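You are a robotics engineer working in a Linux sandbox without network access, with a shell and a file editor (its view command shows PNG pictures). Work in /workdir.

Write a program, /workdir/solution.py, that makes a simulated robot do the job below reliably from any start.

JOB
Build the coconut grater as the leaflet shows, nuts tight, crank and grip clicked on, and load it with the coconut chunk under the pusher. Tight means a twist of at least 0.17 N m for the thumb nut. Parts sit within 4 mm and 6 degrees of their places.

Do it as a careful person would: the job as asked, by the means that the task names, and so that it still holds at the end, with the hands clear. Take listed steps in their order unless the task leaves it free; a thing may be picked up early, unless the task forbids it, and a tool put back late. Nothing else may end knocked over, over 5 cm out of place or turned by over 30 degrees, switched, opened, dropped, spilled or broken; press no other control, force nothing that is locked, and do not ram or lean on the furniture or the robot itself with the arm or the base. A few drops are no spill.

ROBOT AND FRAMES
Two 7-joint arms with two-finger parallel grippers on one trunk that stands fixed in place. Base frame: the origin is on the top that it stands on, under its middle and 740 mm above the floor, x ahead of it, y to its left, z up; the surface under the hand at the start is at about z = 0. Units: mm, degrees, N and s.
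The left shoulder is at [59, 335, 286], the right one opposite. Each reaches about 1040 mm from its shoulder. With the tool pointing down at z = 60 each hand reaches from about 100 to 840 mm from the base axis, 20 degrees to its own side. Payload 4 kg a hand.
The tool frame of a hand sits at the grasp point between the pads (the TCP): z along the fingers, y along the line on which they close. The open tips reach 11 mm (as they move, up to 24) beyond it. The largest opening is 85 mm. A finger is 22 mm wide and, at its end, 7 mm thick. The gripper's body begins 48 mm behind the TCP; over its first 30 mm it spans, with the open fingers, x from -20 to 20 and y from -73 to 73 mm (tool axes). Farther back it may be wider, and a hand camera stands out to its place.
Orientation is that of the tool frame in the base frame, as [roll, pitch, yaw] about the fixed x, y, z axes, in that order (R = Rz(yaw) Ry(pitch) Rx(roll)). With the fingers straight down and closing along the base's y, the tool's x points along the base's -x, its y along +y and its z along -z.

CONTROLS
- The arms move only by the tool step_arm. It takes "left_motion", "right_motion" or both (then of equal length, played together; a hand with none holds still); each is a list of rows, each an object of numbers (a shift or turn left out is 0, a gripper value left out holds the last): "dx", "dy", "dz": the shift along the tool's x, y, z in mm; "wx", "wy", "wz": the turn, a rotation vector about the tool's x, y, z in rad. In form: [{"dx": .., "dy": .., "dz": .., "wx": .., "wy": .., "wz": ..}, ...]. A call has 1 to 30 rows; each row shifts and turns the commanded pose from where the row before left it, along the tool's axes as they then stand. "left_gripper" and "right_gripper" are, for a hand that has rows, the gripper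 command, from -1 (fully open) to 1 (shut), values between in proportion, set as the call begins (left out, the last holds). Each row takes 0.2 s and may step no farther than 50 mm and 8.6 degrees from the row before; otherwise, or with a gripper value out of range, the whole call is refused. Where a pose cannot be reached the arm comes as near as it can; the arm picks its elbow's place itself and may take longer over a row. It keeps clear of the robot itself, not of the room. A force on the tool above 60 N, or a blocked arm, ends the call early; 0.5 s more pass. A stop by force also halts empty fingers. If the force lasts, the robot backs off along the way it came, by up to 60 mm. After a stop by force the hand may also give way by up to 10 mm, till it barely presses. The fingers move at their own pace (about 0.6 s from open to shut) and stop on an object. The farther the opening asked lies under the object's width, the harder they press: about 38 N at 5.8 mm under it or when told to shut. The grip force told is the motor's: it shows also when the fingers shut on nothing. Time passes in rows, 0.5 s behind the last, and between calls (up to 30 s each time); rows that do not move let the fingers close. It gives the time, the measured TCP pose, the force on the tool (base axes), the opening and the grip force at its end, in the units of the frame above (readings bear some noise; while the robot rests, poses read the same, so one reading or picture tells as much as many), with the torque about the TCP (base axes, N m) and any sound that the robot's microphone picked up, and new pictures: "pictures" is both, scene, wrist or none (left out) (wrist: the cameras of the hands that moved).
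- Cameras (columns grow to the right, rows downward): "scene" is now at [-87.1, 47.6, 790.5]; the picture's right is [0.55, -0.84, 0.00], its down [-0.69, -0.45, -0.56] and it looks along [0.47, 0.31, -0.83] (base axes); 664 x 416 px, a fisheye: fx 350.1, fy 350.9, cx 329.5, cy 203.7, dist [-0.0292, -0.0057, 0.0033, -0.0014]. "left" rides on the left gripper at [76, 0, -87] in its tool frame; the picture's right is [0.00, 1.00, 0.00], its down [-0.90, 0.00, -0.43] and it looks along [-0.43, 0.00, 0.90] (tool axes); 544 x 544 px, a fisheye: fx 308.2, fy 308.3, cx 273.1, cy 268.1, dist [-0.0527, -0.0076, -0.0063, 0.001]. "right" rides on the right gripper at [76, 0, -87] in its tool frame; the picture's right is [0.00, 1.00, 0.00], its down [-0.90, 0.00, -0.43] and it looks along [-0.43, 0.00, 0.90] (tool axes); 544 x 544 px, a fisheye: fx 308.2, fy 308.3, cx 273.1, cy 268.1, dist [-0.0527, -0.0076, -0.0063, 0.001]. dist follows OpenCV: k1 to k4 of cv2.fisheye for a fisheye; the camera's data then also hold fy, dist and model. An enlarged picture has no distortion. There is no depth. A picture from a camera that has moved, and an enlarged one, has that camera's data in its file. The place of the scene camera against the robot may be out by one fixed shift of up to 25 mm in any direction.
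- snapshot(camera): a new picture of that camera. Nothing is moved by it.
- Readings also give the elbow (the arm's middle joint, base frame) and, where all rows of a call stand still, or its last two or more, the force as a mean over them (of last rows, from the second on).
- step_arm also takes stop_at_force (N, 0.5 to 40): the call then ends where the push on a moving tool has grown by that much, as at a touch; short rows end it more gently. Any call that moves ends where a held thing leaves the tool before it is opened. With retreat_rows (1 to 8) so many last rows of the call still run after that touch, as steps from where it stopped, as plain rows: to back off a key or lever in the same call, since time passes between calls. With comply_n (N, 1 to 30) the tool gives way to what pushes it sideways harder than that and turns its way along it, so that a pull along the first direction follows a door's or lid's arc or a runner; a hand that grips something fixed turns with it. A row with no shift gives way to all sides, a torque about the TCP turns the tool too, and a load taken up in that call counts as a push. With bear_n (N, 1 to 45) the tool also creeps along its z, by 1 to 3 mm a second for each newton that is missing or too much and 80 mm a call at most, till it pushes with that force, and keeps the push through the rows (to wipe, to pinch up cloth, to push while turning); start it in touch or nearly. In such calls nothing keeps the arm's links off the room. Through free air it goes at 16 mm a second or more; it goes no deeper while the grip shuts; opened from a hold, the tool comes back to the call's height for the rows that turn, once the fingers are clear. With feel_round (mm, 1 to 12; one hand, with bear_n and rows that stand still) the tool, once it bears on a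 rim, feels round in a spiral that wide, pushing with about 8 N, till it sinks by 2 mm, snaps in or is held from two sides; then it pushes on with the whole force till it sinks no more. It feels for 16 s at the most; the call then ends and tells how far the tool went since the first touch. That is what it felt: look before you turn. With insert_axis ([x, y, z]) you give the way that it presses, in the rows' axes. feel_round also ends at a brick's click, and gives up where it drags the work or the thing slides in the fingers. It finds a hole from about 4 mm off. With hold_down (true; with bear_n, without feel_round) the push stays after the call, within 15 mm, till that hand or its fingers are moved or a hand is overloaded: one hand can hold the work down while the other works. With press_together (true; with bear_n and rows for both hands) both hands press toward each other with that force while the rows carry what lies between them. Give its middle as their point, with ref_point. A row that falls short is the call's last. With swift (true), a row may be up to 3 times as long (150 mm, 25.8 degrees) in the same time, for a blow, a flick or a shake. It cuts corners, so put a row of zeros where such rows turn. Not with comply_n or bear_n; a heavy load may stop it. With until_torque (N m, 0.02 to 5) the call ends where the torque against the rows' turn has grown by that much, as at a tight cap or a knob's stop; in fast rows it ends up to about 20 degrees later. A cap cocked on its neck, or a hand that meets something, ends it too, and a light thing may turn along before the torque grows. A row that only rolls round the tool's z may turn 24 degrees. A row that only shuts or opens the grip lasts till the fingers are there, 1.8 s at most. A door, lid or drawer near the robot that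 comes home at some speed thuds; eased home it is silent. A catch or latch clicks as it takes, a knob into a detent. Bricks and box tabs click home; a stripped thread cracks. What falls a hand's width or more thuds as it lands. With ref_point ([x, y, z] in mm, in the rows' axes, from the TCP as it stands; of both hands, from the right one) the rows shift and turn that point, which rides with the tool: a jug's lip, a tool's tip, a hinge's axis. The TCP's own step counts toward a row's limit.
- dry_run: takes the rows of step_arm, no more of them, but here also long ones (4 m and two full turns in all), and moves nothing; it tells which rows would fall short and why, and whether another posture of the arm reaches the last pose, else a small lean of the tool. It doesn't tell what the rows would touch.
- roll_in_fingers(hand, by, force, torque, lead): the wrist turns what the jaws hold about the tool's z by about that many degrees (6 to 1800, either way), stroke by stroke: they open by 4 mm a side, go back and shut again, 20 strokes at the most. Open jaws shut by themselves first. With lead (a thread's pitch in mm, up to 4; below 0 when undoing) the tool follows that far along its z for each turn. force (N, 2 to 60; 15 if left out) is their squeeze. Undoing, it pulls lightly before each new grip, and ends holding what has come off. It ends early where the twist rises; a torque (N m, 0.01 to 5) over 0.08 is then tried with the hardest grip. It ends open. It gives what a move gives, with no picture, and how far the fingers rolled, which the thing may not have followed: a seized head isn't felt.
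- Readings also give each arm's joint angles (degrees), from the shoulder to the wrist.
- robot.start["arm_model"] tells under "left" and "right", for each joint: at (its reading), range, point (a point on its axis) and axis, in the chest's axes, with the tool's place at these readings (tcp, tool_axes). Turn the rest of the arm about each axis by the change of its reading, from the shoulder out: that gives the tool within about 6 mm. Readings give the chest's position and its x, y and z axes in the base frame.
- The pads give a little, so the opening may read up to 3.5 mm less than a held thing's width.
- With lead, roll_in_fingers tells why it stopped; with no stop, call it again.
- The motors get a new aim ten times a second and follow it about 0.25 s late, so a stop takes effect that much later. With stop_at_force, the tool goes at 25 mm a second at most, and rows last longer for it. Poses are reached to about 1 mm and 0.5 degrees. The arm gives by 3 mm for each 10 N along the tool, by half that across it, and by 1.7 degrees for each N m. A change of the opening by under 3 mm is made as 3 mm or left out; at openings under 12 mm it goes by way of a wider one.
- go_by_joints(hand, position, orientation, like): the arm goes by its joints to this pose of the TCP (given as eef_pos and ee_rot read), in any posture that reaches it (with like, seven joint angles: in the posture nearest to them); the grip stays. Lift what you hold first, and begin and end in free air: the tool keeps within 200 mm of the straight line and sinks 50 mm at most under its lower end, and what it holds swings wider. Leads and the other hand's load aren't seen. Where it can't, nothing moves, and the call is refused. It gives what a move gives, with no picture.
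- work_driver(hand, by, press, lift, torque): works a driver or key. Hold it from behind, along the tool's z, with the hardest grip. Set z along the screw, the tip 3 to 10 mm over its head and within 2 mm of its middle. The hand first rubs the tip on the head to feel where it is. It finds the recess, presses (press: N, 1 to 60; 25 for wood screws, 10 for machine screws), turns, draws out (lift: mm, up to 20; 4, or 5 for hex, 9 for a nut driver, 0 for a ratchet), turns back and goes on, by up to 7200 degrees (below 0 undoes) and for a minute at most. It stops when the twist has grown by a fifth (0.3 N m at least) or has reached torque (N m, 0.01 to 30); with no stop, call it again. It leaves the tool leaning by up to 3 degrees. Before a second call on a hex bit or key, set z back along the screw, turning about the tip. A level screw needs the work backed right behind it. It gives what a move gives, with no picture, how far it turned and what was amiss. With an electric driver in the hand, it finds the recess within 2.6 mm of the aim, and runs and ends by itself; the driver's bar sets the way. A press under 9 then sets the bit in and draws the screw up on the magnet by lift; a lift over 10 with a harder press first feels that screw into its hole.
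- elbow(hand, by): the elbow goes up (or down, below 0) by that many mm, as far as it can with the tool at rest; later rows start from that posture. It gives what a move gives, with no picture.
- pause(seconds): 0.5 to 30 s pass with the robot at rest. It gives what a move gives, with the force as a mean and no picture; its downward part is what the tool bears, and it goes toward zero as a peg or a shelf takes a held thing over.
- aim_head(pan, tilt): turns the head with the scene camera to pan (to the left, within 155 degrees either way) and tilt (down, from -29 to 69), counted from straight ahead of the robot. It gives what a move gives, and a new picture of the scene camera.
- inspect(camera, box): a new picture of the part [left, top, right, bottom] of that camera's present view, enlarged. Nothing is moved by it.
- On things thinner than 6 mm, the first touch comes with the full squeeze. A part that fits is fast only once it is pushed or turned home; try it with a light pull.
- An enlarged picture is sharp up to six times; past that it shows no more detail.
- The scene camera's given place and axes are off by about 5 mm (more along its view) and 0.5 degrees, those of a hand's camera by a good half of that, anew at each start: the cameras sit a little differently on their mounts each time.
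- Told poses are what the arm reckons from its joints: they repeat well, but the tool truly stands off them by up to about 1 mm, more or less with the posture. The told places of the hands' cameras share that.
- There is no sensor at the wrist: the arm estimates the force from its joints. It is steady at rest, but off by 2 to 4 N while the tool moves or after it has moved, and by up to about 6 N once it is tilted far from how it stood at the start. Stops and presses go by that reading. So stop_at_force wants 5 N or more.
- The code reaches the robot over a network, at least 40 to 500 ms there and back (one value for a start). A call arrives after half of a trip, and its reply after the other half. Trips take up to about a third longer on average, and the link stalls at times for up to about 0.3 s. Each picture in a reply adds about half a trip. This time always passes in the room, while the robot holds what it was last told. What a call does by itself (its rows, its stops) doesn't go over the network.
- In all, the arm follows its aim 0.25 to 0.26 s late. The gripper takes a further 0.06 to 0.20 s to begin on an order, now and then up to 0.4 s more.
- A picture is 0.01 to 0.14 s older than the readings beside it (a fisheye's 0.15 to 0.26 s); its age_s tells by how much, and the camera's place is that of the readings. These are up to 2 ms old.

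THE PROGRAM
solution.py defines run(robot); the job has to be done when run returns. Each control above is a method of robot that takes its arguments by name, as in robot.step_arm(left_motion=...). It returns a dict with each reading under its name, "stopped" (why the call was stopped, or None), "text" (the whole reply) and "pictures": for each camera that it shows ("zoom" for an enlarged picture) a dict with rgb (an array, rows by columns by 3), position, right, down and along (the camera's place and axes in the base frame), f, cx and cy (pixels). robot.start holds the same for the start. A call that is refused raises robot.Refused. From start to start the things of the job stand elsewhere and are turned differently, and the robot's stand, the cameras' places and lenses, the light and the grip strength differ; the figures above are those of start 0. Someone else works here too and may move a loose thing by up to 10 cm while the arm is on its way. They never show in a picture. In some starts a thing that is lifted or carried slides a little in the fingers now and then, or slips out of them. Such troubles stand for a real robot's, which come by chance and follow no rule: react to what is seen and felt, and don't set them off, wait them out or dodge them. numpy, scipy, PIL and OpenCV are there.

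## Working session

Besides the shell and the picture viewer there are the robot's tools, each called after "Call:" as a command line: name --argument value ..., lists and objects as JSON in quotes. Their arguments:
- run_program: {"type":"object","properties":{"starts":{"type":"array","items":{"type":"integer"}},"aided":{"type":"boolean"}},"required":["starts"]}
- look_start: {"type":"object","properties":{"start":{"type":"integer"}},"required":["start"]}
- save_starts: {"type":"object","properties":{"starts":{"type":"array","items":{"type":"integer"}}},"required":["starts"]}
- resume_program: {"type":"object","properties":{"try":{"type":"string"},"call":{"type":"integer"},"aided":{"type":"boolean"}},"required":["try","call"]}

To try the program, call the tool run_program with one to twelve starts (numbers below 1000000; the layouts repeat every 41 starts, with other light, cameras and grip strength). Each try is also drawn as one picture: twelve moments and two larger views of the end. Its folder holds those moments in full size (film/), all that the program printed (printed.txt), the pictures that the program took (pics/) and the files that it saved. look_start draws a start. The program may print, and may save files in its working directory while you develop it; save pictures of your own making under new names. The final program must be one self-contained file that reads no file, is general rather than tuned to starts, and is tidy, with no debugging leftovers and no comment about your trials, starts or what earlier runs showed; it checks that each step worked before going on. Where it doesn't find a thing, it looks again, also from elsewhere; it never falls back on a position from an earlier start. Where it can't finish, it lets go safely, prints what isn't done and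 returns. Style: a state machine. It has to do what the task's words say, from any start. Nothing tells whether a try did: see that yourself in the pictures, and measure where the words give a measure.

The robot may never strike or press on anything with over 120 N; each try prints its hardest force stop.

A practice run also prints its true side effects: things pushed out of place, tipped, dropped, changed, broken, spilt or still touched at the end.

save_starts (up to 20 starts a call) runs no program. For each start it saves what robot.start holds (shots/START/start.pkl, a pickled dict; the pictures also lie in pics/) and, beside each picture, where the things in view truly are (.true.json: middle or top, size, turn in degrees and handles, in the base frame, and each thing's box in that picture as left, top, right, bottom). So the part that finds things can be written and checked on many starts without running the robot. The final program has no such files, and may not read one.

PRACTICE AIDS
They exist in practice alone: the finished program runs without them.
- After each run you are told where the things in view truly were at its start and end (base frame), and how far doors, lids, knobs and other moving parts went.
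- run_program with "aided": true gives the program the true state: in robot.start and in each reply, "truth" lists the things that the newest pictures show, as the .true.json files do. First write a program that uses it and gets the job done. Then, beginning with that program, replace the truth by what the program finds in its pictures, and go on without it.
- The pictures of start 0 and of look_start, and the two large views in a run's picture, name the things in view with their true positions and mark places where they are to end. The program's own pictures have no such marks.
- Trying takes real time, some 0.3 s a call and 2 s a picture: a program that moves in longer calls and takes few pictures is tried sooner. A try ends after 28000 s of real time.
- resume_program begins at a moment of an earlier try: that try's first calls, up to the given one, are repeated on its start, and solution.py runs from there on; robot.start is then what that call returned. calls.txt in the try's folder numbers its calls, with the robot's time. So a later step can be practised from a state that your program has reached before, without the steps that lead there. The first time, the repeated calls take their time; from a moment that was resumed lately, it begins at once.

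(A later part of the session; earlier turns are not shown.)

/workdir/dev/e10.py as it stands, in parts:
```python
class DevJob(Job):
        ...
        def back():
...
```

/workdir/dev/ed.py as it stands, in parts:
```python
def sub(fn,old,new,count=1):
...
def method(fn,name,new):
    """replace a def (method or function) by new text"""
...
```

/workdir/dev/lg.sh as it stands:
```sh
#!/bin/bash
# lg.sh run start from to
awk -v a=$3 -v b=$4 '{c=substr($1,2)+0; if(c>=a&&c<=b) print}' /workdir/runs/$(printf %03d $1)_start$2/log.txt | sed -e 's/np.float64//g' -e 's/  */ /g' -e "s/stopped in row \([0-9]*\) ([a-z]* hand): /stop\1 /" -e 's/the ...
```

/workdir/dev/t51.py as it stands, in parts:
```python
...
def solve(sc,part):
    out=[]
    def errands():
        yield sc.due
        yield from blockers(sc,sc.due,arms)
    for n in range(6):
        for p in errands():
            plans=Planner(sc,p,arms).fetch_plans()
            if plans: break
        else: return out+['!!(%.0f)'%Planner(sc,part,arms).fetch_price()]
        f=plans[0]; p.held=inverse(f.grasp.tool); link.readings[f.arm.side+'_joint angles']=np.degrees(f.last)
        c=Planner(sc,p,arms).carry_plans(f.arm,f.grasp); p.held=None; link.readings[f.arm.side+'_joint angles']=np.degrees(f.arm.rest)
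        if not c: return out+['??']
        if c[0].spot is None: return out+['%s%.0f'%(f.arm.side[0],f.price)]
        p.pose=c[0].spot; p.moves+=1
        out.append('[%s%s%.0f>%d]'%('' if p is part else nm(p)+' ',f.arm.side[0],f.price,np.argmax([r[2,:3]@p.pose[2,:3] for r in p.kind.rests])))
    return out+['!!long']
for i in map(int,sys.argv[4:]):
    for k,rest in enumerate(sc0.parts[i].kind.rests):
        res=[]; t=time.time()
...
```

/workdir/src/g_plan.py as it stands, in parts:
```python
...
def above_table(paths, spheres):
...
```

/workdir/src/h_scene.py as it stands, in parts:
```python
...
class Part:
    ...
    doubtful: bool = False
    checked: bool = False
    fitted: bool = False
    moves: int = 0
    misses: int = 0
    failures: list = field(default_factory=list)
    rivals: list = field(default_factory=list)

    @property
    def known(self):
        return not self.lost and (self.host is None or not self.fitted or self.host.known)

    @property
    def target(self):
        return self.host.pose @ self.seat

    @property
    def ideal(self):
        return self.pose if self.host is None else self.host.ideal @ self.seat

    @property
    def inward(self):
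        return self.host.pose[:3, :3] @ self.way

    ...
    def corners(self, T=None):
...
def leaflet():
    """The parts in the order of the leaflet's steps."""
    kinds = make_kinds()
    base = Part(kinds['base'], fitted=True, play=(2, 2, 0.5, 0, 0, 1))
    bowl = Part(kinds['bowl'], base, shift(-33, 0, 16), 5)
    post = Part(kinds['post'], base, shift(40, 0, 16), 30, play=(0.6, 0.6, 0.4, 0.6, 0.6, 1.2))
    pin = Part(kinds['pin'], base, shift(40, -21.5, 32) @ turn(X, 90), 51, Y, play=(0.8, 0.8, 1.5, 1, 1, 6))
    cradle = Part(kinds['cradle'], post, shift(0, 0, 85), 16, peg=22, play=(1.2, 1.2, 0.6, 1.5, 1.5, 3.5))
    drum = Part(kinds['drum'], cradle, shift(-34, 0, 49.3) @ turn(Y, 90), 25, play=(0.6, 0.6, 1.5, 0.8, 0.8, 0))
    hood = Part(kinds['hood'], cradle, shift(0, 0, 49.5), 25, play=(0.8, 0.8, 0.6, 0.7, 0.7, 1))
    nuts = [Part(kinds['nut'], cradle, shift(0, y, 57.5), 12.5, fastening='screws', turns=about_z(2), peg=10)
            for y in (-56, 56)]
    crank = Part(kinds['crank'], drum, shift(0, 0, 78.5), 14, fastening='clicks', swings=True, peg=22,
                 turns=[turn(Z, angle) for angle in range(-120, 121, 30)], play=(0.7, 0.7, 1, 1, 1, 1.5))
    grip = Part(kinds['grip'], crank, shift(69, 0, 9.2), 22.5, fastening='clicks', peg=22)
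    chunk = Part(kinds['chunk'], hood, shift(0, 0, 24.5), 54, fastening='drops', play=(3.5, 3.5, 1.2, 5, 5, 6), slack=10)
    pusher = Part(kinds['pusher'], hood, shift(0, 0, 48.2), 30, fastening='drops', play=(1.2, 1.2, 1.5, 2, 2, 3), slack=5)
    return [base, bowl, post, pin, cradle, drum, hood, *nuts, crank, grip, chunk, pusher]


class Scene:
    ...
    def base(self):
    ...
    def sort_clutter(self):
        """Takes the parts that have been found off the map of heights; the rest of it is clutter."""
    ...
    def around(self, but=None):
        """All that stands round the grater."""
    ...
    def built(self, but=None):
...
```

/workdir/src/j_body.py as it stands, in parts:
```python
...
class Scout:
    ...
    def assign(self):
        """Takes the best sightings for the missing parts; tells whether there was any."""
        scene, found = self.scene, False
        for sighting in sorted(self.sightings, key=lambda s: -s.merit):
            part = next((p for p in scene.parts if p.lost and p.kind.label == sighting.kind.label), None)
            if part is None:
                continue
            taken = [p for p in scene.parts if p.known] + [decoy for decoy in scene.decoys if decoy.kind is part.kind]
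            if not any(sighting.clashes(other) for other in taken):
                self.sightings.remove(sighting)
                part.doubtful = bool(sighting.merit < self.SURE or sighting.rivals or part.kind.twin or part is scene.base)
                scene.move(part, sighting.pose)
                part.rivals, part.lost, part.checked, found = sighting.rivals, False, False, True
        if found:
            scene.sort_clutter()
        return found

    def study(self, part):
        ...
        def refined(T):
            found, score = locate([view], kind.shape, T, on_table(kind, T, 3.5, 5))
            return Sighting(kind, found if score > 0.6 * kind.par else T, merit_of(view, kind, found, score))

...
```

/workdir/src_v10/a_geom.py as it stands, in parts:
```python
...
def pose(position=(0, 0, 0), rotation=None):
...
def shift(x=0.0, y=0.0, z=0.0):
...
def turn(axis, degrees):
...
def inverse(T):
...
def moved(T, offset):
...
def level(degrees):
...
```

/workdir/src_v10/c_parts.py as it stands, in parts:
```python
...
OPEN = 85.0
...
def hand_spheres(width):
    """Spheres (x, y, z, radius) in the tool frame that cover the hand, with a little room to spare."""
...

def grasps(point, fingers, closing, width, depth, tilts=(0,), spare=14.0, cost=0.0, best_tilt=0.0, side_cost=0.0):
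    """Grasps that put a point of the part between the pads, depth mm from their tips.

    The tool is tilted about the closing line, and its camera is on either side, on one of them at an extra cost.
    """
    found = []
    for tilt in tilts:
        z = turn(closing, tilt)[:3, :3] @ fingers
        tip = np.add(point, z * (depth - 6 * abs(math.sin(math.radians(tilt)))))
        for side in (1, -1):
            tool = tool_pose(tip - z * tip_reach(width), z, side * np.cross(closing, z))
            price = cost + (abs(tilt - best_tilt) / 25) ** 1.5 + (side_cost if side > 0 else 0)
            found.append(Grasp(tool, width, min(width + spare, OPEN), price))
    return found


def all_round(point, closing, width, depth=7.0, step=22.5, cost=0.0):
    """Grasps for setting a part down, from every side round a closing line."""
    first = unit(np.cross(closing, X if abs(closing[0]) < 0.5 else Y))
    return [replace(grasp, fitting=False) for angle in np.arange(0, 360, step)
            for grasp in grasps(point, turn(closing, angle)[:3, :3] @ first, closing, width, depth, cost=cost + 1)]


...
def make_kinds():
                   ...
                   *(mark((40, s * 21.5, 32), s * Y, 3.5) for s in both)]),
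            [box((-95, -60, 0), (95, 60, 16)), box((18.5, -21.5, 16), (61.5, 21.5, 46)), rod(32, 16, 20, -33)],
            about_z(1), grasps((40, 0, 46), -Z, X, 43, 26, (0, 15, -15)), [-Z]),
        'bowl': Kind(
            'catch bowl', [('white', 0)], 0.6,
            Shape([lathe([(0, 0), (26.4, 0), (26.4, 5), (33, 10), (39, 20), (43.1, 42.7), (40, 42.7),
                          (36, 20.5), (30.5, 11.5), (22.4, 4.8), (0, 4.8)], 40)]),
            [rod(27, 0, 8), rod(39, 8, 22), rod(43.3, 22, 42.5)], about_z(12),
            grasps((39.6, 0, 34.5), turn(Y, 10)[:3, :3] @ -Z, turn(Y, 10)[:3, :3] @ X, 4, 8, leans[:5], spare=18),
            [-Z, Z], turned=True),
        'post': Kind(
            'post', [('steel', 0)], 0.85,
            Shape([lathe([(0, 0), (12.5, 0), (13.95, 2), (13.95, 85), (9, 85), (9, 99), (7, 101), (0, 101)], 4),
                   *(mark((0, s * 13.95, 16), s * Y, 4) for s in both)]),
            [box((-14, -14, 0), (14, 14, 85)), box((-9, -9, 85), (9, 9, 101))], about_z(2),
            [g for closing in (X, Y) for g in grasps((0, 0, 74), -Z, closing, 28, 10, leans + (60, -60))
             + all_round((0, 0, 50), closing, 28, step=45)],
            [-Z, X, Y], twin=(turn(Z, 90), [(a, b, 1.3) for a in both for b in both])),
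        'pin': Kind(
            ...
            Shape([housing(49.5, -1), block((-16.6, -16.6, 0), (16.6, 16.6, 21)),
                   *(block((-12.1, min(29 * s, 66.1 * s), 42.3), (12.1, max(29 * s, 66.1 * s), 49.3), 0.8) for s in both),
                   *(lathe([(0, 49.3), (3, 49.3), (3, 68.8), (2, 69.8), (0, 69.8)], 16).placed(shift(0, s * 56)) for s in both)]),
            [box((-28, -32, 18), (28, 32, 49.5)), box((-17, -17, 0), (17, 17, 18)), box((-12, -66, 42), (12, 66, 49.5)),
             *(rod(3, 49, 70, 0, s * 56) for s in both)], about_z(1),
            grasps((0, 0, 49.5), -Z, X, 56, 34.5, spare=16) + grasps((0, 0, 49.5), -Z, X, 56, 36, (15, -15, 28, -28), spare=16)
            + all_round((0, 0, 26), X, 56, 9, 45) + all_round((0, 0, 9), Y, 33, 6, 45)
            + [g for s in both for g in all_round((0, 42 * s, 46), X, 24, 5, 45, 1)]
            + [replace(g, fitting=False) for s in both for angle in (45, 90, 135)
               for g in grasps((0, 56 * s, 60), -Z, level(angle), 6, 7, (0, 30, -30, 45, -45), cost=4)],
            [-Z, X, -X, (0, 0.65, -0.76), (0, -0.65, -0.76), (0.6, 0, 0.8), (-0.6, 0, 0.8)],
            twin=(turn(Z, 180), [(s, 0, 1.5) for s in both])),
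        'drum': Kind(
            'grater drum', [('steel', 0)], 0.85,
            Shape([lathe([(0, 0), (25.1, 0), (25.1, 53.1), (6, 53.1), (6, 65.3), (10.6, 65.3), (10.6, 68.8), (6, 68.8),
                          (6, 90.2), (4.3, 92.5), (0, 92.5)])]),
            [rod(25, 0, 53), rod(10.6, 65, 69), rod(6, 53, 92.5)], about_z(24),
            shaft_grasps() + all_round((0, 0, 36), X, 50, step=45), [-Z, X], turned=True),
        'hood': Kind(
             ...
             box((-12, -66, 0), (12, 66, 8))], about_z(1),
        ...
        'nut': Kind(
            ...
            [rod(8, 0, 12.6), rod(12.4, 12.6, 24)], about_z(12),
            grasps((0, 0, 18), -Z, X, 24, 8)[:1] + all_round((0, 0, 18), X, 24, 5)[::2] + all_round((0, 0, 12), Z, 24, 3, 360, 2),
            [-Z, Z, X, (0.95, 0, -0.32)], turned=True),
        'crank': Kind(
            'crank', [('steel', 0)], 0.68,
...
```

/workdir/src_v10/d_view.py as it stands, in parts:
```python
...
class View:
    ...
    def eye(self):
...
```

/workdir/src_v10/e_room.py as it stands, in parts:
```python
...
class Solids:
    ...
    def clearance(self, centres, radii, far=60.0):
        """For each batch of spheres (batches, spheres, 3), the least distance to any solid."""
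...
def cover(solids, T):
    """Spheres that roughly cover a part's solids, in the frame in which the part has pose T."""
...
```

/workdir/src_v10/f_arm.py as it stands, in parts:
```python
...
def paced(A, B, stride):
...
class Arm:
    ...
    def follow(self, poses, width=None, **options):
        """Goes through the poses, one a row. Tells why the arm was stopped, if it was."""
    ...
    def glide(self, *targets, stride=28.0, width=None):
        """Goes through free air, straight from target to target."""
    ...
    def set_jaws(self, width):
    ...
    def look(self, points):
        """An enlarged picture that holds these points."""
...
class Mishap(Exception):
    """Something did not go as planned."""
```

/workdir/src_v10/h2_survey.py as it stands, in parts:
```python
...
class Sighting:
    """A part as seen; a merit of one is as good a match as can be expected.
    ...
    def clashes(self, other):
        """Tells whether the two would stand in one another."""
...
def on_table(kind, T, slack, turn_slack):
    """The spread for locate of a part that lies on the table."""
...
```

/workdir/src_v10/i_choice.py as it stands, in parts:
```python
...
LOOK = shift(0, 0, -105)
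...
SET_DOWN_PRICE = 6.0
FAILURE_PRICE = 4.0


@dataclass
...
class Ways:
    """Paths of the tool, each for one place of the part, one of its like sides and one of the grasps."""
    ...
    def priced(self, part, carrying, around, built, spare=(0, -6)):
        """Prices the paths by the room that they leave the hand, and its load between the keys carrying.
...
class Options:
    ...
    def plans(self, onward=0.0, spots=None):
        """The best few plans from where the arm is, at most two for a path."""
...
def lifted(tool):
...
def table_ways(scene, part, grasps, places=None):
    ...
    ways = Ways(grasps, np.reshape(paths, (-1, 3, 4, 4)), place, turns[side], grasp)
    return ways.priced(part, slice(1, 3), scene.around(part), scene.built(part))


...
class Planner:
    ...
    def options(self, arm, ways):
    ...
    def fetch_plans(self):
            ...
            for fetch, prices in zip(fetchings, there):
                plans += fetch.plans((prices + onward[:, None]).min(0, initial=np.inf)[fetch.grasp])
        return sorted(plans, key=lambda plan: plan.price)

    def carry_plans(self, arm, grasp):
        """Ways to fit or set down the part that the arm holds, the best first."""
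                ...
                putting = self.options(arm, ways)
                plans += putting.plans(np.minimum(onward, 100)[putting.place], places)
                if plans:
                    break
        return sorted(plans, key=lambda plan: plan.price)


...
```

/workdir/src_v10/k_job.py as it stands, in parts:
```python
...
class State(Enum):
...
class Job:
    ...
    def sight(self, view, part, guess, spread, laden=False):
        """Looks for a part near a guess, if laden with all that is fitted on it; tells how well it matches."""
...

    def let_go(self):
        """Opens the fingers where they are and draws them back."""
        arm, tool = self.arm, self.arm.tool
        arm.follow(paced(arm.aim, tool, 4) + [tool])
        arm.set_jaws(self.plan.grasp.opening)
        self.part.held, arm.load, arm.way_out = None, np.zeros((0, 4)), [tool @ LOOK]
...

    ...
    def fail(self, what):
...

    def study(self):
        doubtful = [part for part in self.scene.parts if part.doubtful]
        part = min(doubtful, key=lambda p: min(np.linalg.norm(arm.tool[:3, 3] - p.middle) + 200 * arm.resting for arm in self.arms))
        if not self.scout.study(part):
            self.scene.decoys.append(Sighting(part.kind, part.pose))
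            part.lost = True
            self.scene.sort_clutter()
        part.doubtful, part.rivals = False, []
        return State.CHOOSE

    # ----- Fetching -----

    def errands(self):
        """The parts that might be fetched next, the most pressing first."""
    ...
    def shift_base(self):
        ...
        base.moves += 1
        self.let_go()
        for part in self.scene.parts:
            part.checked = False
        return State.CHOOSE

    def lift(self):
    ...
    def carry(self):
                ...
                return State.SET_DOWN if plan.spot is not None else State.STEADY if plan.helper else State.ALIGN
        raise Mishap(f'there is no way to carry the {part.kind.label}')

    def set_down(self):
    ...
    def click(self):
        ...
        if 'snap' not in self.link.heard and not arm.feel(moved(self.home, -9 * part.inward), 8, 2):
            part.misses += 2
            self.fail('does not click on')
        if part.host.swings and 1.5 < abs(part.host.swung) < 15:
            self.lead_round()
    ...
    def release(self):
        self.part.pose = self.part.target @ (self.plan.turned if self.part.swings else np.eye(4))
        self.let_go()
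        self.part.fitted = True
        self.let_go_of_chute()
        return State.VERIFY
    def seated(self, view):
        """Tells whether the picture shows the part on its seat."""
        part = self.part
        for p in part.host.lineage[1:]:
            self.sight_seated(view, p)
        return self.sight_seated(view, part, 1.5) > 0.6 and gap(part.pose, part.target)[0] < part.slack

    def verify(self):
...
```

View /workdir/pics/a.jpg

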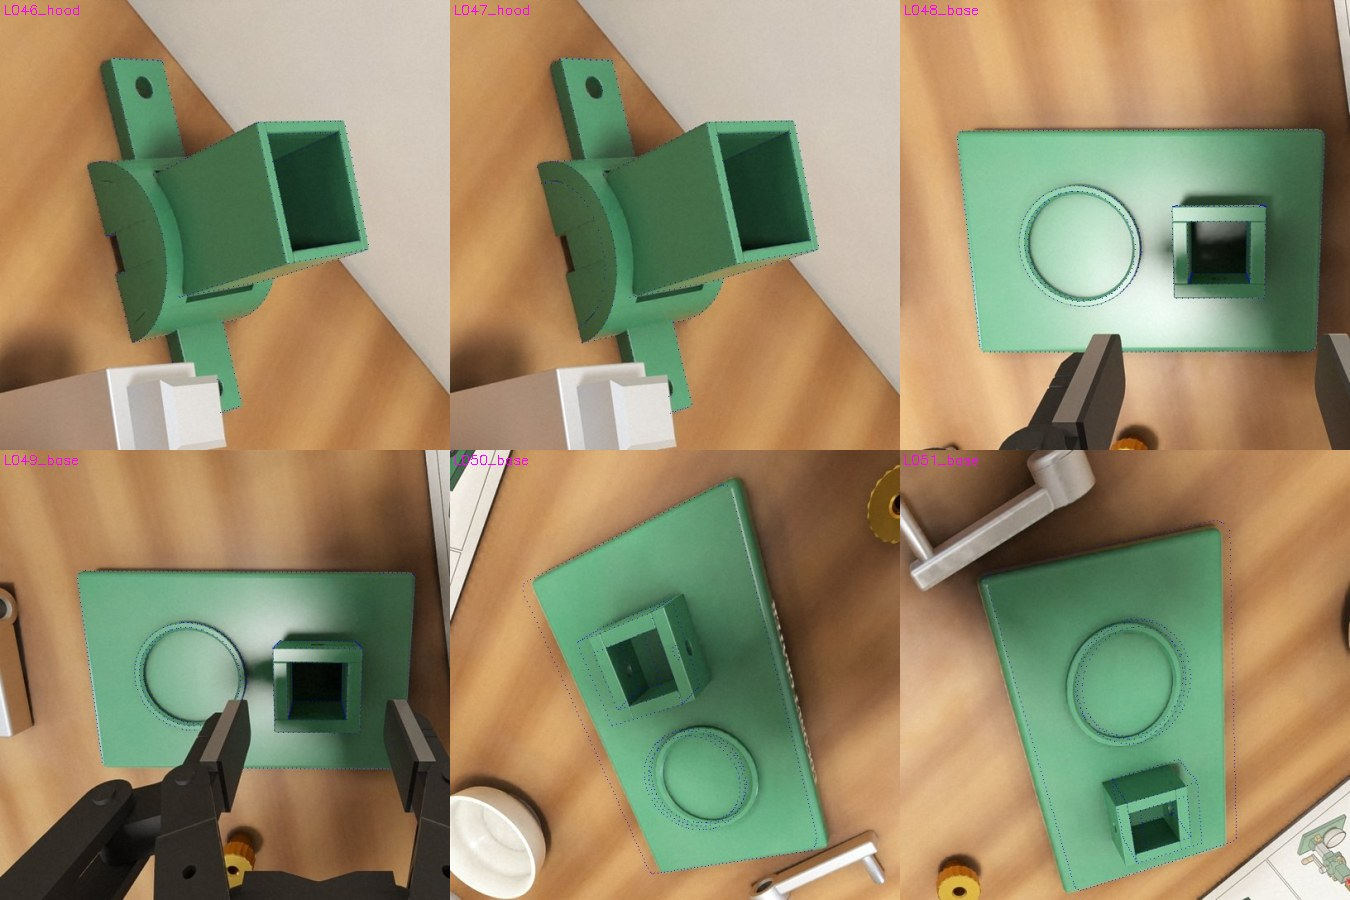

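```bash
cd /workdir; cat > /tmp/ed2.py <<'EOF'
exec(open('/workdir/dev/ed.py').read())
# grasps and rests
sub('c_parts.py','''turn(Y, 10)[:3, :3] @ X, 4, 8, leans[:5], spare=18),
''','''turn(Y, 10)[:3, :3] @ X, 4, 8, leans[:5], spare=18)
            + grasps((0, 0, 0), Z, X, 53, 4.5, spare=16, fitting=False) + grasps((0, 0, 0), Z, X, 53, 9.2, (45,), 16, fitting=False),
''')
sub('c_parts.py','''def grasps(point, fingers, closing, width, depth, tilts=(0,), spare=14.0, cost=0.0, best_tilt=0.0, side_cost=0.0):''',
'''def grasps(point, fingers, closing, width, depth, tilts=(0,), spare=14.0, cost=0.0, best_tilt=0.0, side_cost=0.0, fitting=True):''')
sub('c_parts.py','''min(width + spare, OPEN), price))''','''min(width + spare, OPEN), price, fitting))''')
sub('c_parts.py','''    return [replace(grasp, fitting=False) for angle in np.arange(0, 360, step)
            for grasp in grasps(point, turn(closing, angle)[:3, :3] @ first, closing, width, depth, cost=cost + 1)]''',
'''    return [grasp for angle in np.arange(0, 360, step) for grasp in
            grasps(point, turn(closing, angle)[:3, :3] @ first, closing, width, depth, cost=cost + 1, fitting=False)]''')
sub('c_parts.py','''            + [replace(g, fitting=False) for s in both for angle in (45, 90, 135)
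               for g in grasps((0, 56 * s, 60), -Z, level(angle), 6, 7, (0, 30, -30, 45, -45), cost=4)],
            [-Z, X, -X, (0, 0.65, -0.76), (0, -0.65, -0.76), (0.6, 0, 0.8), (-0.6, 0, 0.8)],''',
'''            + [g for s in both for angle in (45, 90, 135)
               for g in grasps((0, 56 * s, 60), -Z, level(angle), 6, 7, (0, 30, -30, 45, -45), cost=4, fitting=False)],
            [-Z, *(np.multiply(down, (s, s, 1)) for down in (X, (0, 0.65, -0.76), (0.6, 0, 0.8), (0.84, 0, -0.55)) for s in both)],''')
sub('c_parts.py','''all_round((0, 0, 18), X, 24, 5)[::2] + all_round((0, 0, 12), Z, 24, 3, 360, 2),''',
'''all_round((0, 0, 18), X, 24, 5)[::2] + all_round((0, 0, 12), Z, 24, 3, 360, 2)
            + grasps((0, 0, 2.8), Z, X, 16, 9.2, (45,), 18, fitting=False),''')
# load that lies close to a neighbour
sub('i_choice.py','''    return ways.priced(part, slice(1, 3), scene.around(part), scene.built(part))
''','''    around, load = scene.around(part), cover(part.kind.solids, part.pose)
    overlap = min(around.clearance(load[None, :, :3], load[:, 3])[0], 0) if places is None else 0
    return ways.priced(part, slice(1, 3), around, scene.built(part), (0, overlap - 6))


def tumble_ways(scene, part, grasp, cell):
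    """Paths that let the part go just over the table, so far tilted that it falls on another side; and its poses there."""
    tools = np.array([pose(cell) @ turn(Z, yaw) @ turn(level(way), tilt) @ turn(Y, 180)
                      for yaw in range(0, 360, 45) for way in range(0, 360, 45) for tilt in (40, 52, 64)])
    lowest = (part.corners(inverse(grasp.tool)) @ tools[:, 2, :3].T).min(0)
    tools[:, 2, 3] += np.maximum(3 - lowest, 4 - above_table(tools[:, None], hand_spheres(grasp.opening)))
    spots, count = tools @ inverse(grasp.tool), len(tools)
    ways = Ways([grasp], np.array([(lifted(T), T, T @ LOOK) for T in tools]), np.arange(count),
                np.tile(np.eye(4), (count, 1, 1)), np.zeros(count, int))
    ways.priced(part, slice(0, 2), scene.around(part), scene.built(part))
    ways.prices += (tools[:, 2, 3] + lowest) / 3 + 25 * spots[:, 2, :3] @ part.pose[2, :3]
    return ways, spots
''')
sub('i_choice.py','''FAILURE_PRICE = 4.0
''','''FAILURE_PRICE = 4.0
TUMBLE_PRICE = 60.0
''')
sub('i_choice.py','''                plans += fetch.plans((prices + onward[:, None]).min(0, initial=np.inf)[fetch.grasp])
        return''','''                plans += fetch.plans((prices + onward[:, None]).min(0, initial=np.inf)[fetch.grasp])
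                if self.due and self.part.upset and np.isfinite(onward).any():
                    plans += fetch.plans(TUMBLE_PRICE - 20 * fetch.ways.paths[fetch.path, 1, 2, 2])
        return''')
sub('i_choice.py','''                plans += putting.plans(np.minimum(onward, 100)[putting.place], places)
                if plans:
                    break
''','''                plans += putting.plans(np.minimum(onward, 2 * TUMBLE_PRICE)[putting.place], places)
                if plans:
                    break
            if len(places) and self.part.upset and all(plan.price > TUMBLE_PRICE for plan in plans):
                ways, spots = tumble_ways(self.scene, self.part, grasp, places[0, :3, 3] * (1, 1, 0))
                plans += self.options(arm, ways).plans(TUMBLE_PRICE, spots)
''')
sub('h_scene.py','''    @property
    def lineage(self):''','''    @property
    def upset(self):
        """Whether the part lies otherwise than usual."""
        turns = np.array(self.kind.symmetries)
        return all(((rest @ turns)[:, 2, :3] @ self.pose[2, :3]).max() < 0.9 for rest in self.kind.rests[:self.kind.usual])

    @property
    def lineage(self):''')
# pin
sub('h_scene.py','''shift(40, -21.5, 32) @ turn(X, 90), 51, Y, play''','''shift(40, -23.5, 32) @ turn(X, 90), 49, Y, 'slides', play''')
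sub('k_job.py','''    def let_go(self):
        """Opens the fingers where they are and draws them back."""
        arm, tool = self.arm, self.arm.tool
        arm.follow(paced(arm.aim, tool, 4) + [tool])
''','''    def let_go(self, press=0.0):
        """Opens the fingers where they are, or bearing on by a little, and draws them back."""
        arm, tool = self.arm, self.arm.tool
        arm.follow(paced(arm.aim, moved(tool, press * Z if np.isscalar(press) else press), 4) + [tool][:0])
''')
EOF
python3 /tmp/ed2.py; cat dev/e26.py; dev/lg.sh 48 12 100 260 190 | grep -A22 "INSERT lock" | head -60
```

```text
def truth_of(job,cam,*names):
    ts=job.link.call('snapshot',camera=cam).get('truth',[])
    return {n:next((t for t in ts if t['name'].endswith(n)),None) for n in names}
def pin_gap(job,label):
    t=truth_of(job,job.arm.side,'lock pin','grater base'); p,b=t['lock pin'],t['grater base']
    if p and b: P('PINTEST',label,((np.array(p['centre'])-b['centre'])@turn(Z,b['yaw'])[:3,:3]).round(1),'t',p['tilt'],'base',b['centre'],b['yaw'])
    else: P('PINTEST',label,'unseen')
class DevJob(Job):
    def push_on(self,most):
        r=super().push_on(most); arm=self.arm
        if self.part is self.scene.grip:
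            t=truth_of(self,arm.side,'grip','grater crank','drum')
            P('  CL',delta(self.home,arm.tool),'T',arm.reading('wrist_torque'),[(v['tilt'],v['yaw'],np.round(v['centre']).tolist()) if v else None for v in t.values()])
        return r
    def release(self):
        part,arm=self.part,self.arm
        if part.kind.label!='lock pin': return super().release()
        way=part.inward; pin_gap(self,'inserted'); keep=DEV['verbose']; DEV['verbose']=True
        for _ in range(4):
            force=arm.force-self.free_force
            if -force@way>10: break
            aim=moved(arm.aim,1.5*way); pivot=part.held@shift(0,0,-20)
            arm.follow([aim]+[aim@pivot@from_twist(np.radians(1.2)*np.array([0,0,0,c,0.5*s,2*s]))@inverse(pivot) for c,s,_ in map(level,range(0,361,45))]+[aim]*3)
        pin_gap(self,'rocked'); DEV['verbose']=keep
        return super().release()
[214 532s] INSERT lock pin 
[215 536s] lag [-0. -0.1 0.2] -0.2 0.1 deg
[216 536s] locate base 0.89 d[ 0.4 -0.4 0.1] r[-0. -0. -0.3] err[2.1 1.4 0.4] y-91.0 t0 #93
[217 542s] lag [-0. -0.2 -0. ] -6.3 0.4 deg
[217 542s] step right 24 {'t_force': 8} [385.9, 67.9, 51.4] F [-6.7, -3.2, -1.3] w 18.0 32.6 
[218 543s] lag [-0. -0.1 0.1] -8.9 0.6 deg
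[218 543s] RELEASE lock pin 
[219 543s] PINTEST inserted [40.2 -8.3 10. ] t 1 base [427.0, 108.0, 23.0] -91.0
[220 543s] PINTEST rocked [40.2 -8.3 10. ] t 1 base [427.0, 108.0, 23.0] -91.0
[224 551s] VERIFY lock pin 
[225 551s] locate pin 0.69 d[ 1.6 -0.3 1.5] r[-2.8 0.1 -0.8] err[8.1 1. 1.7] y-91.0 t3 #94
[225 551s] CHOOSE 
[225 551s] APPROACH drum cradle 
[229 563s] GRASP drum cradle left 1.9 [0.0, -0.0, -1.0]
[231 565s] locate cradle 0.87 d[ 2.7 -0.7 0.1] r[ 0. 0. -0.1] err[ 0.9 -0.5 0.3] y-85.0 t0 #95
[233 567s] locate cradle 0.90 d[0.2 0.2 0.2] r[0. 0. 0.] err[ 1.1 -0.3 0.6] y-85.0 t0 #96
[234 570s] step left 9 {'t_force': 10} [400.7, 271.7, 35.1] F [0.5, 0.9, 1.0] w 72.4 0.1 
[235 572s] step left 3 {'gripper': 1.0} [400.8, 271.8, 35.3] F [0.0, 0.9, 1.6] w 56.2 33.3 
[235 572s] LIFT drum cradle 
[237 576s] CARRY drum cradle 
[238 576s] locate cradle 0.87 d[-0.7 0.1 0.1] r[-0.1 0. -0.1] err[ 0.4 -0.4 0.3] y-85.0 t0 #97
[239 579s] ALIGN drum cradle left 0.4 [0.0, 0.01, -1.0]
[240 579s] locate cradle 0.83 d[ 0.1 -0.1 -0.3] r[0.1 0.3 0.1] err[-0.1 -0.3 0.8] y-91.0 t0 #98
```

```bash
cd /workdir; cat > /tmp/ed3.py <<'EOF'
exec(open('/workdir/dev/ed.py').read())
method('k_job.py','let_go','''
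    def let_go(self, lean=np.zeros(3)):
        """Opens the fingers where they are, or leaning by so much on the part, and draws them back."""
        arm, tool = self.arm, moved(self.arm.tool, lean)
        arm.follow(paced(arm.aim, tool, 4) + [tool])
        arm.set_jaws(self.plan.grasp.opening)
        self.part.held, arm.load, arm.way_out = None, np.zeros((0, 4)), [tool @ LOOK]
        arm.glide(tool @ shift(0, 0, -30), stride=10)
        arm.glide(tool @ LOOK)
        arm.way_out = []
''')
sub('k_job.py','''        self.part.pose = self.part.target @ (self.plan.turned if self.part.swings else np.eye(4))
        self.let_go()
        self.part.fitted = True
''','''        part = self.part
        part.pose = part.target @ (self.plan.turned if part.swings else np.eye(4))
        self.let_go(part.inward * (2 if part.fastening == 'slides' else 0))
        part.fitted = True
''')
sub('k_job.py','''        raise Mishap(f'there is no way to carry the {part.kind.label}')
''','''        part.misses += 2
        self.fail('cannot be carried on')
''')
sub('k_job.py','''        self.let_go()
        for part in self.scene.parts:
            part.checked = False
''','''        self.let_go()
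        self.sight(arm.look(base.corners()), base, base.pose, (14, 14, 0, 0, 0, 8))
        for part in self.scene.parts:
            part.checked = False
''')
method('k_job.py','study','''
    def study(self):
        doubtful = [part for part in self.scene.parts if part.doubtful]
        part = min(doubtful, key=lambda p: min(np.linalg.norm(arm.tool[:3, 3] - p.middle) + 200 * arm.resting for arm in self.arms))
        genuine = self.scout.study(part)
        part.doubtful, part.rivals = False, []
        if not genuine:
            self.scene.decoys.append(Sighting(part.kind, part.pose))
            part.lost = True
            self.scene.sort_clutter()
            raise Mishap(f'what was taken for the {part.kind.label} is something else')
        return State.CHOOSE
''')
sub('j_body.py','''            taken = [p for p in scene.parts if p.known] + [decoy for decoy in scene.decoys if decoy.kind is part.kind]
            if not any(sighting.clashes(other) for other in taken):
                self.sightings.remove(sighting)
''','''            decoys = [decoy for decoy in scene.decoys if decoy.kind is part.kind and sighting.clashes(decoy)]
            if not any(sighting.clashes(p) for p in scene.parts if p.known) and (sighting.merit > self.SURE or not decoys):
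                self.sightings.remove(sighting)
                scene.decoys = [decoy for decoy in scene.decoys if decoy not in decoys]
''')
sub('j_body.py','''on_table(kind, T, 3.5, 5))''','''on_table(kind, T, 4, 5))''')
EOF
python3 /tmp/ed3.py; cat src/h2_survey.py | sed -n 95,232p; grep -n "class Sighting" -B2 -A28 src/*.py | head -5
```

```text
    found = []
    for floor, ceiling in ((0, 40), (40, 90), (90, np.inf)):
        count, labels = cv2.connectedComponents(binary_opening(height > floor, np.ones((2, 2))).astype(np.uint8), connectivity=4)
        for k in range(1, count):
            points = cells[labels == k]
            top = min(np.percentile(height[labels == k], 90) + 4, ceiling)
            found.append(box(points.min(0) + (-8, -8, floor), points.max(0) + (8, 8, top)))
    return found


# ----------------------------------------------------------------------------
# Telling which part an enlarged picture shows, and how it lies.
# ----------------------------------------------------------------------------

@dataclass(eq=False)
class Sighting:
    """A part as seen; a merit of one is as good a match as can be expected.

    share: how much of the blob it accounts for. rivals: poses on other sides that match nearly as well.
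    """
    kind: Kind
    pose: np.ndarray
    merit: float = 0.0
    share: float = 0.0
    rivals: list = field(default_factory=list)

    @property
    def middle(self):
        return apply(self.pose, self.kind.shape.middle)

    def clashes(self, other):
        """Tells whether the two would stand in one another."""
        balls = cover(self.kind.solids, self.pose)
        return Solids().add(other.pose, other.kind.solids).clearance(balls[None, :, :3], 0.4 * balls[:, 3])[0] < 0


def looks(view, colour, points):
    """Tells which of the points may have that colour."""
    light, red, yellow = view.sample(view.project(points), 0.9).T
    light = light - np.median(view.smooth(0.9)[::8, ::8, 0])
    pale = (red > -8) & (red < 24) & (yellow < 28) & (light > -45)
    return {'green': red < -8, 'white': pale, 'steel': pale,
            'brass': ((yellow > 45) & (light > -70)) | (pale & (light > 25)),
            'wood': (red > 12) & (red < 48) & (yellow > 26) & (yellow < 60) & (light > -60),
            'brown': (red > 25) & (yellow < 50)}[colour]


def merit_of(view, kind, T, score):
    """Joins the match of a part's edges with that of its colours."""
    points = kind.shape.skin(apply(inverse(T), view.eye))
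    points = points[view.shows(view.project(apply(T, points))) & unhidden(apply(T, points), view.eye, view.screens)]
    if len(points) < 40:
        return 0.0
    right = np.zeros(len(points), bool)
    for colour, start in kind.paints:
        right = np.where(points[:, 2] >= start, looks(view, colour, apply(T, points)), right)
    return score / kind.par * min(right.mean() / (0.25 if colour == 'steel' else 0.45), 1)


def on_table(kind, T, slack, turn_slack):
    """The spread for locate of a part that lies on the table."""
    return slack, slack, 0.5, 0, 0, 0 if kind.turned and abs(T[2, 2]) > 0.99 else turn_slack


def plate_blobs(view, base, known):
    """The points of the base's plate at which a picture shows something that is neither green nor one of the known bodies."""
    points = apply(base, np.stack(np.meshgrid(np.arange(-90, 91, CELL), np.arange(-54, 55, CELL), [PLATE]), -1)[:, :, 0])
    hidden = cv2.dilate(shadow(view, known) | shadow(view, view.screens), disc(3 * view.scale(base[:3, 3])))
    u, v = np.moveaxis(np.clip(view.project(points).round().astype(int), 0, view.size - 1), -1, 0)
    odd = view.shows(view.project(points)) & (hidden[v, u] == 0) & ~looks(view, 'green', points.reshape(-1, 3)).reshape(u.shape)
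    count, labels = cv2.connectedComponents(binary_opening(odd, np.ones((2, 2))).astype(np.uint8))
    return [points[labels == k] for k in range(1, count) if (labels == k).sum() >= 12]


def placements(view, kind, rest, blob):
    """The best few poses of a kind of part, resting that way, to account for a blob."""
    shape, floor = kind.shape, blob[0, 2]
    pitch = 2 * CELL if shape.radius > 60 else CELL
    around = np.concatenate([blob, *(blob + 9 * level(a) for a in range(0, 360, 60))])
    cells = np.unique(np.round(around / pitch), axis=0) * pitch
    spots = view.eye + (cells - view.eye) * (1 - apply(rest, shape.middle)[2] / (view.eye[2] - floor))
    spots[:, 2] = floor
    spots = np.roll(spots[np.linalg.norm(spots - spots.mean(0), axis=1).argsort()], len(spots) // 2, 0)
    lever = np.linalg.norm(apply(rest, shape.corners)[:, :2], axis=1).max()
    period = 360 / len(kind.symmetries) if abs(rest[2, 2]) > 0.99 else 360
    count = 1 if kind.turned and period < 360 else math.ceil(math.radians(period) * lever / (1.3 * pitch))
    best, chosen = [], []
    for yaw in np.arange(count) * period / count:
        poses = np.tile(turn(Z, yaw) @ rest, (len(spots), 1, 1))
        poses[:, :3, 3] += spots
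        merit = scan(view, shape, poses, 0.6 * pitch, 110)
        best.append((merit.max(), poses[merit.argmax()]))
    best.sort(key=lambda entry: -entry[0])
    for merit, T in best:
        if len(chosen) < 3 and merit > 0.85 * best[0][0] and all(gap(T, other)[1] > 25 for other in chosen):
            chosen.append(T)
    return chosen, 0.7 * pitch, math.degrees(0.7 * pitch / lever)


def recognise(view, blob, wanted):
    """The sighting that best accounts for a blob, from pairs of a kind and a way to rest."""
    blob = blob[view.shows(view.project(blob))]
    sightings = []
    for kind, rest in wanted if len(blob) else ():
        corners = apply(rest, kind.shape.corners)[:, :2]
        coloured = sum(looks(view, colour, blob).sum() for colour, _ in kind.paints) * CELL ** 2
        if coloured < 0.1 * ConvexHull(corners).volume or np.ptp(blob, axis=0).max() < 0.4 * np.ptp(corners, axis=0).max():
            continue
        poses, slack, turn_slack = placements(view, kind, rest, blob)
        tried = []
        for T in poses:
            T, score = locate([view], kind.shape, T, on_table(kind, T, slack, turn_slack), seeds=2)
            covered = cv2.dilate(shadow(view, [apply(T, kind.shape.corners)]), disc(6 * view.scale(T[:3, 3])))
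            share = covered[tuple(view.project(blob).astype(int).T[::-1])].mean()
            tried.append(Sighting(kind, T, merit_of(view, kind, T, score) * min(0.6 + 1.3 * share, 1), share))
        sightings += sorted(tried, key=lambda s: s.merit)[-1:]
    best = max(sightings, key=lambda s: s.merit + 0.1 * s.share + 0.001 * s.kind.shape.radius, default=None)
    if best:
        best.rivals = [s.pose for s in sightings if s is not best and s.kind is best.kind and s.merit > best.merit - 0.2]
    return best


def preference(view, kind, A, B):
    """How strongly the picture speaks for pose A and against pose B, by the edges and the paint that only one would show."""
    shape = kind.shape
    matches = [match_edges(view, shape, T, 0.8, 900) for T in (A, B)]
    pixels = [view.project(apply(T, m.points)) for T, m in zip((A, B), matches)]
    apart = np.linalg.norm(pixels[0][:, None] - pixels[1], axis=2) / matches[0].scale
    votes = [((m.weights - 0.45) * (apart.min(1 - k) > 1.6)).sum() for k, m in enumerate(matches)]
    for k, (T, other) in enumerate(((A, B), (B, A)) if kind.paints[0][0] == 'green' else ()):
        points = apply(T, shape.skin(apply(inverse(T), view.eye), 3000))
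        points = points[view.shows(view.project(points)) & unhidden(points, view.eye, view.screens)]
        shared = cv2.dilate(shadow(view, apply(other, shape.triangles)), disc(1.2 * matches[0].scale))
        u, v = view.project(points).round().astype(int).T
        votes[k] += ((looks(view, 'green', points) - 0.5) * (shared[v, u] == 0)).sum()
    return votes[0] - votes[1]


src/h2_survey.py-108-
src/h2_survey.py-109-@dataclass(eq=False)
src/h2_survey.py:110:class Sighting:
src/h2_survey.py-111-    """A part as seen; a merit of one is as good a match as can be expected.
src/h2_survey.py-112-
```

```bash
cd /workdir; export OMP_NUM_THREADS=1; sed -i "s/        p.pose=c\[0\].spot; p.moves+=1/        p.pose=c[0].spot; p.moves+=1\n        if max(r[2,:3]@p.pose[2,:3] for r in p.kind.rests)<0.999 and c[0].price>40: return out+['tumble %s fall %.0f'%((-p.pose[2,:3]).round(2),p.corners()[:,2].min())]/" dev/t51.py; sed -i 's/    for k,rest in enumerate(sc0.parts\[i\].kind.rests):/    for k,rest in list(enumerate(sc0.parts[i].kind.rests))[int(os.environ.get("R0",0)):]:/' dev/t51.py; (R0=1 timeout 500 python3 dev/t51.py 0 0 2 1 3 7 > /tmp/a.txt 2>&1 &) ; (R0=3 timeout 250 python3 dev/t51.py 0 0 2 9; R0=7 timeout 250 python3 dev/t51.py 0 0 2 4 ) > /tmp/b.txt 2>&1; sleep 5; cat /tmp/a.txt /tmp/b.txt
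```

```text
bowl   1 tumble [ 0.   -0.95 -0.33] fall 3 | tumble [ 0.   -0.95 -0.33] fall 3 6s
pin    1 tumble [ 0.   -0.96  0.27] fall 3 | tumble [ 0.   -0.96  0.27] fall 3 6s
nut    1 [r22>2][l9>0]r2 | [r23>2][l9>0]r2 19s
nut    2 [l10>0]l3 | [r17>3][l9>0]r2 15s
nut    3 [r9>0]r2 | [r10>0]r2 10s
crank  3 tumble [0.9  0.   0.44] fall 4 | tumble [-0.95 -0.   -0.33] fall 3 10s
cradle 7 [l10>0]l1 | [r15>0]r2 36s
cradle 8 [l11>0]l1 | [l12>0]l1 37s
```

```bash
cd /workdir; grep -h "short of" runs/048_start*/printed.txt | head -20; grep -l "short of" runs/048_start*/printed.txt; dev/lg.sh 48 7 100 330 170 | grep -B16 "lock pin stopped" | head -60
```

```text
[132] insert: the post stopped 28 mm short of its seat
[150] insert: the lock pin stopped 48 mm short of its seat
[569] insert: the crank grip stopped 17 mm short of its seat
[590] insert: the crank grip stopped 20 mm short of its seat
[268] insert: the thumb nut stopped 8 mm short of its seat
[616] insert: the crank grip stopped 18 mm short of its seat
[145] insert: the lock pin stopped 51 mm short of its seat
[164] insert: the lock pin stopped 11 mm short of its seat
runs/048_start12/printed.txt
runs/048_start16/printed.txt
runs/048_start17/printed.txt
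runs/048_start19/printed.txt
runs/048_start6/printed.txt
runs/048_start7/printed.txt
runs/048_start8/printed.txt
[132 349s] step left 9 {'t_force': 10} [390.8, 171.5, 26.1] F [0.4, -0.7, 0.0] w 31.5 0.1 
[133 351s] step left 3 {'gripper': 1.0} [391.3, 170.6, 26.3] F [0.2, -0.5, -0.2] w 17.9 37.6 
[133 351s] LIFT lock pin 
[135 355s] CARRY lock pin 
[136 355s] locate pin 0.93 d[-0.4 -0.5 0.2] r[-0.8 -0.8 0.9] err[-0.7 0.1 0.2] y109.0 t0 #65
[136 355s] locate pinPEG 0.99 d[-0. 0.1 -0. ] r[-0. -0. -0.] err[-0.7 0.3 0.1] y109.0 t0 #66
[139 367s] ALIGN lock pin left 4.9 [0.01, -0.01, -1.0]
[140 367s] locate pin 0.96 d[0.6 0.4 0.8] r[-0.1 -2. 0.1] err[ 1.5 -0.2 -1.7] y-93.0 t5 #67
[140 367s] locate pinPEG 1.00 d[-0. -0.1 0.6] r[-0.1 -2.1 -0.2] err[ 1.5 -0.4 -0.6] y-93.0 t5 #68
[141 367s] locate base 0.85 d[ 1. -0.3 -0. ] r[-0. 0. 0.2] err[ 0.6 0.4 -0.6] y-92.0 t0 #69
[142 367s] locate base 0.81 d[-0. 0. 0.1] r[ 0.1 0. -0.2] err[ 0.6 0.4 -0.5] y-92.0 t0 #70
[142 367s] INSERT lock pin 
[143 370s] lag [-0. -0.8 -0.3] 0.6 0.4 deg
[144 370s] locate base 0.77 d[ 0.7 -0.2 0. ] r[-0. 0. -0.2] err[ 1.2 0.1 -0.5] y-92.0 t0 #71
[145 372s] lag [-0. -0.1 -0.7] -54.6 0.4 deg
[145 372s] step left 24 {'t_force': 8} [337.2, 259.5, 47.8] F [-0.3, -0.3, -1.8] w 17.9 38.6 ['stop7 force
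[145 372s] !! insert: the lock pin stopped 51 mm short of its seat
```

```bash
cd /workdir; dev/lg.sh 48 16 128 150 170 | tail -42; echo; dev/lg.sh 48 8 100 330 170 | grep -B13 "lock pin stopped" | head -40
```

```text
[128 335s] step left 3 {'gripper': 1.0} [298.3, 5.6, 25.8] F [2.1, -1.1, 1.4] w 18.0 28.1 
[128 335s] LIFT lock pin 
[130 340s] CARRY lock pin 
[131 340s] locate pin 0.99 d[-0. 0.6 -0.7] r[-0. 0.1 0.1] err[-0.2 1.9 -0.9] y4.0 t0 #61
[131 340s] locate pinPEG 1.00 d[-0. -0. 0.] r[0.1 0. 0. ] err[-0.2 1.9 -0.9] y4.0 t0 #62
[134 349s] ALIGN lock pin left 2.6 [0.01, 0.0, -1.0]
[135 349s] locate pin 0.93 d[ 0.7 -0.1 -0.6] r[-0. -1. 0.] err[ 2.5 -0.4 -1.9] y-90.0 t3 #63
[135 349s] locate pinPEG 0.88 d[-0.1 -0. -0.5] r[-0. 1.9 -0. ] err[ 2.5 -0.5 -2.9] y-90.0 t3 #64
[136 349s] locate base 0.85 d[-0.2 -0.8 -0.2] r[-0. 0. -0.3] err[ 0.3 -0.5 -0. ] y-90.0 t0 #65
[137 349s] locate base 0.83 d[ 0. -0. -0.] r[ 0. -0. -0.1] err[ 0.3 -0.6 -0.1] y-90.0 t0 #66
[137 349s] INSERT lock pin 
[138 352s] lag [-0. 0.9 -2.9] -3.0 0.7 deg
[138 352s] !! insert: the left arm did not get through
[138 352s] RECOVER lock pin 
[139 355s] step left 15 {'t_force': 25} [333.7, 195.4, 115.3] F [2.2, -0.7, -0.7] w 18.0 29.1 
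[139 355s] CARRY lock pin 
[140 355s] locate pin 0.93 d[0.8 0.2 0.4] r[ 0.1 -1.2 0.1] err[ 3.7 0.2 -4.7] y-90.0 t7 #67
[140 355s] locate pinPEG 0.58 d[0.1 0.1 0.6] r[-0. -2.2 0.1] err[ 3.7 0.4 -3.5] y-90.0 t7 #68
[144 365s] ALIGN lock pin left 1.4 [-0.01, 0.0, -1.0]
[145 365s] locate pin 0.83 d[-0. 0.1 0.2] r[ 0.1 -0.5 0.1] err[ 3.5 -0.6 -6.1] y-90.0 t8 #69
[145 365s] locate pinPEG 0.65 d[0. 0. 0.2] r[-0. -0.9 -0. ] err[ 3.5 -0.6 -5.6] y-90.0 t8 #70
[146 365s] locate base 0.84 d[0.3 0. 0. ] r[ 0. -0. -0.] err[ 0.5 -0.6 -0.1] y-90.0 t0 #71
[147 365s] locate base 0.89 d[-0. 0. -0.] r[0. 0. 0.1] err[ 0.5 -0.5 -0.1] y-90.0 t0 #72
[147 365s] INSERT lock pin 
[148 369s] lag [ 0. -0.1 1.3] 0.6 0.2 deg
[149 369s] locate base 0.88 d[ 1.1 -0.3 -0. ] r[-0. 0. -0.1] err[ 1.5 -0.8 -0.1] y-90.0 t0 #73
[150 371s] lag [0. 0.2 0.6] -52.3 0.7 deg
[150 371s] step left 24 {'t_force': 8} [327.1, 194.5, 50.9] F [1.4, 0.0, 0.1] w 18.0 29.2 ['stop7 force
[150 371s] !! insert: the lock pin stopped 48 mm short of its seat
[150 371s] RECOVER lock pin 

[154 386s] CARRY lock pin 
[155 386s] locate pin 0.96 d[-0.8 0.4 -0.2] r[ 0.3 -1. 0.5] err[-1. -0.2 -1. ] y145.0 t0 #69
[155 386s] locate pinPEG 1.00 d[-0. 0. 0.1] r[-0.2 0.2 -0.2] err[-1. -0.1 -0.9] y145.0 t0 #70
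[158 399s] ALIGN lock pin left 4.3 [0.02, -0.01, -1.0]
[159 399s] locate pin 0.89 d[-0.4 0.2 0.6] r[ 0.7 -0.3 1.2] err[ 0.5 0.6 -1.8] y-90.0 t4 #71
[159 399s] locate pinPEG 1.00 d[ 0. -0.2 0.4] r[-0. -1.8 -0.3] err[ 0.5 0.3 -0.9] y-90.0 t4 #72
[160 399s] locate base 0.84 d[-0.6 -0.6 -0.1] r[-0. 0. -0.3] err[-0.8 0.1 -0.3] y-90.0 t0 #73
[161 399s] locate base 0.84 d[-0.8 0.2 -0. ] r[-0. 0. 0.4] err[-1.6 0.3 -0.3] y-90.0 t0 #74
[161 399s] INSERT lock pin 
[162 401s] lag [ 0. 0.4 -1.2] -0.8 0.2 deg
[163 401s] locate base 0.82 d[ 2.1 -0.8 0. ] r[-0. 0. -0.3] err[ 0.5 -0.5 -0.3] y-90.0 t0 #75
[164 406s] lag [ 0. 0.6 -1.6] -14.6 1.1 deg
[164 406s] step left 24 {'t_force': 8} [376.6, 106.2, 47.0] F [0.7, -1.5, -0.5] w 18.0 35.7 ['stop19 force
[164 406s] !! insert: the lock pin stopped 11 mm short of its seat
```

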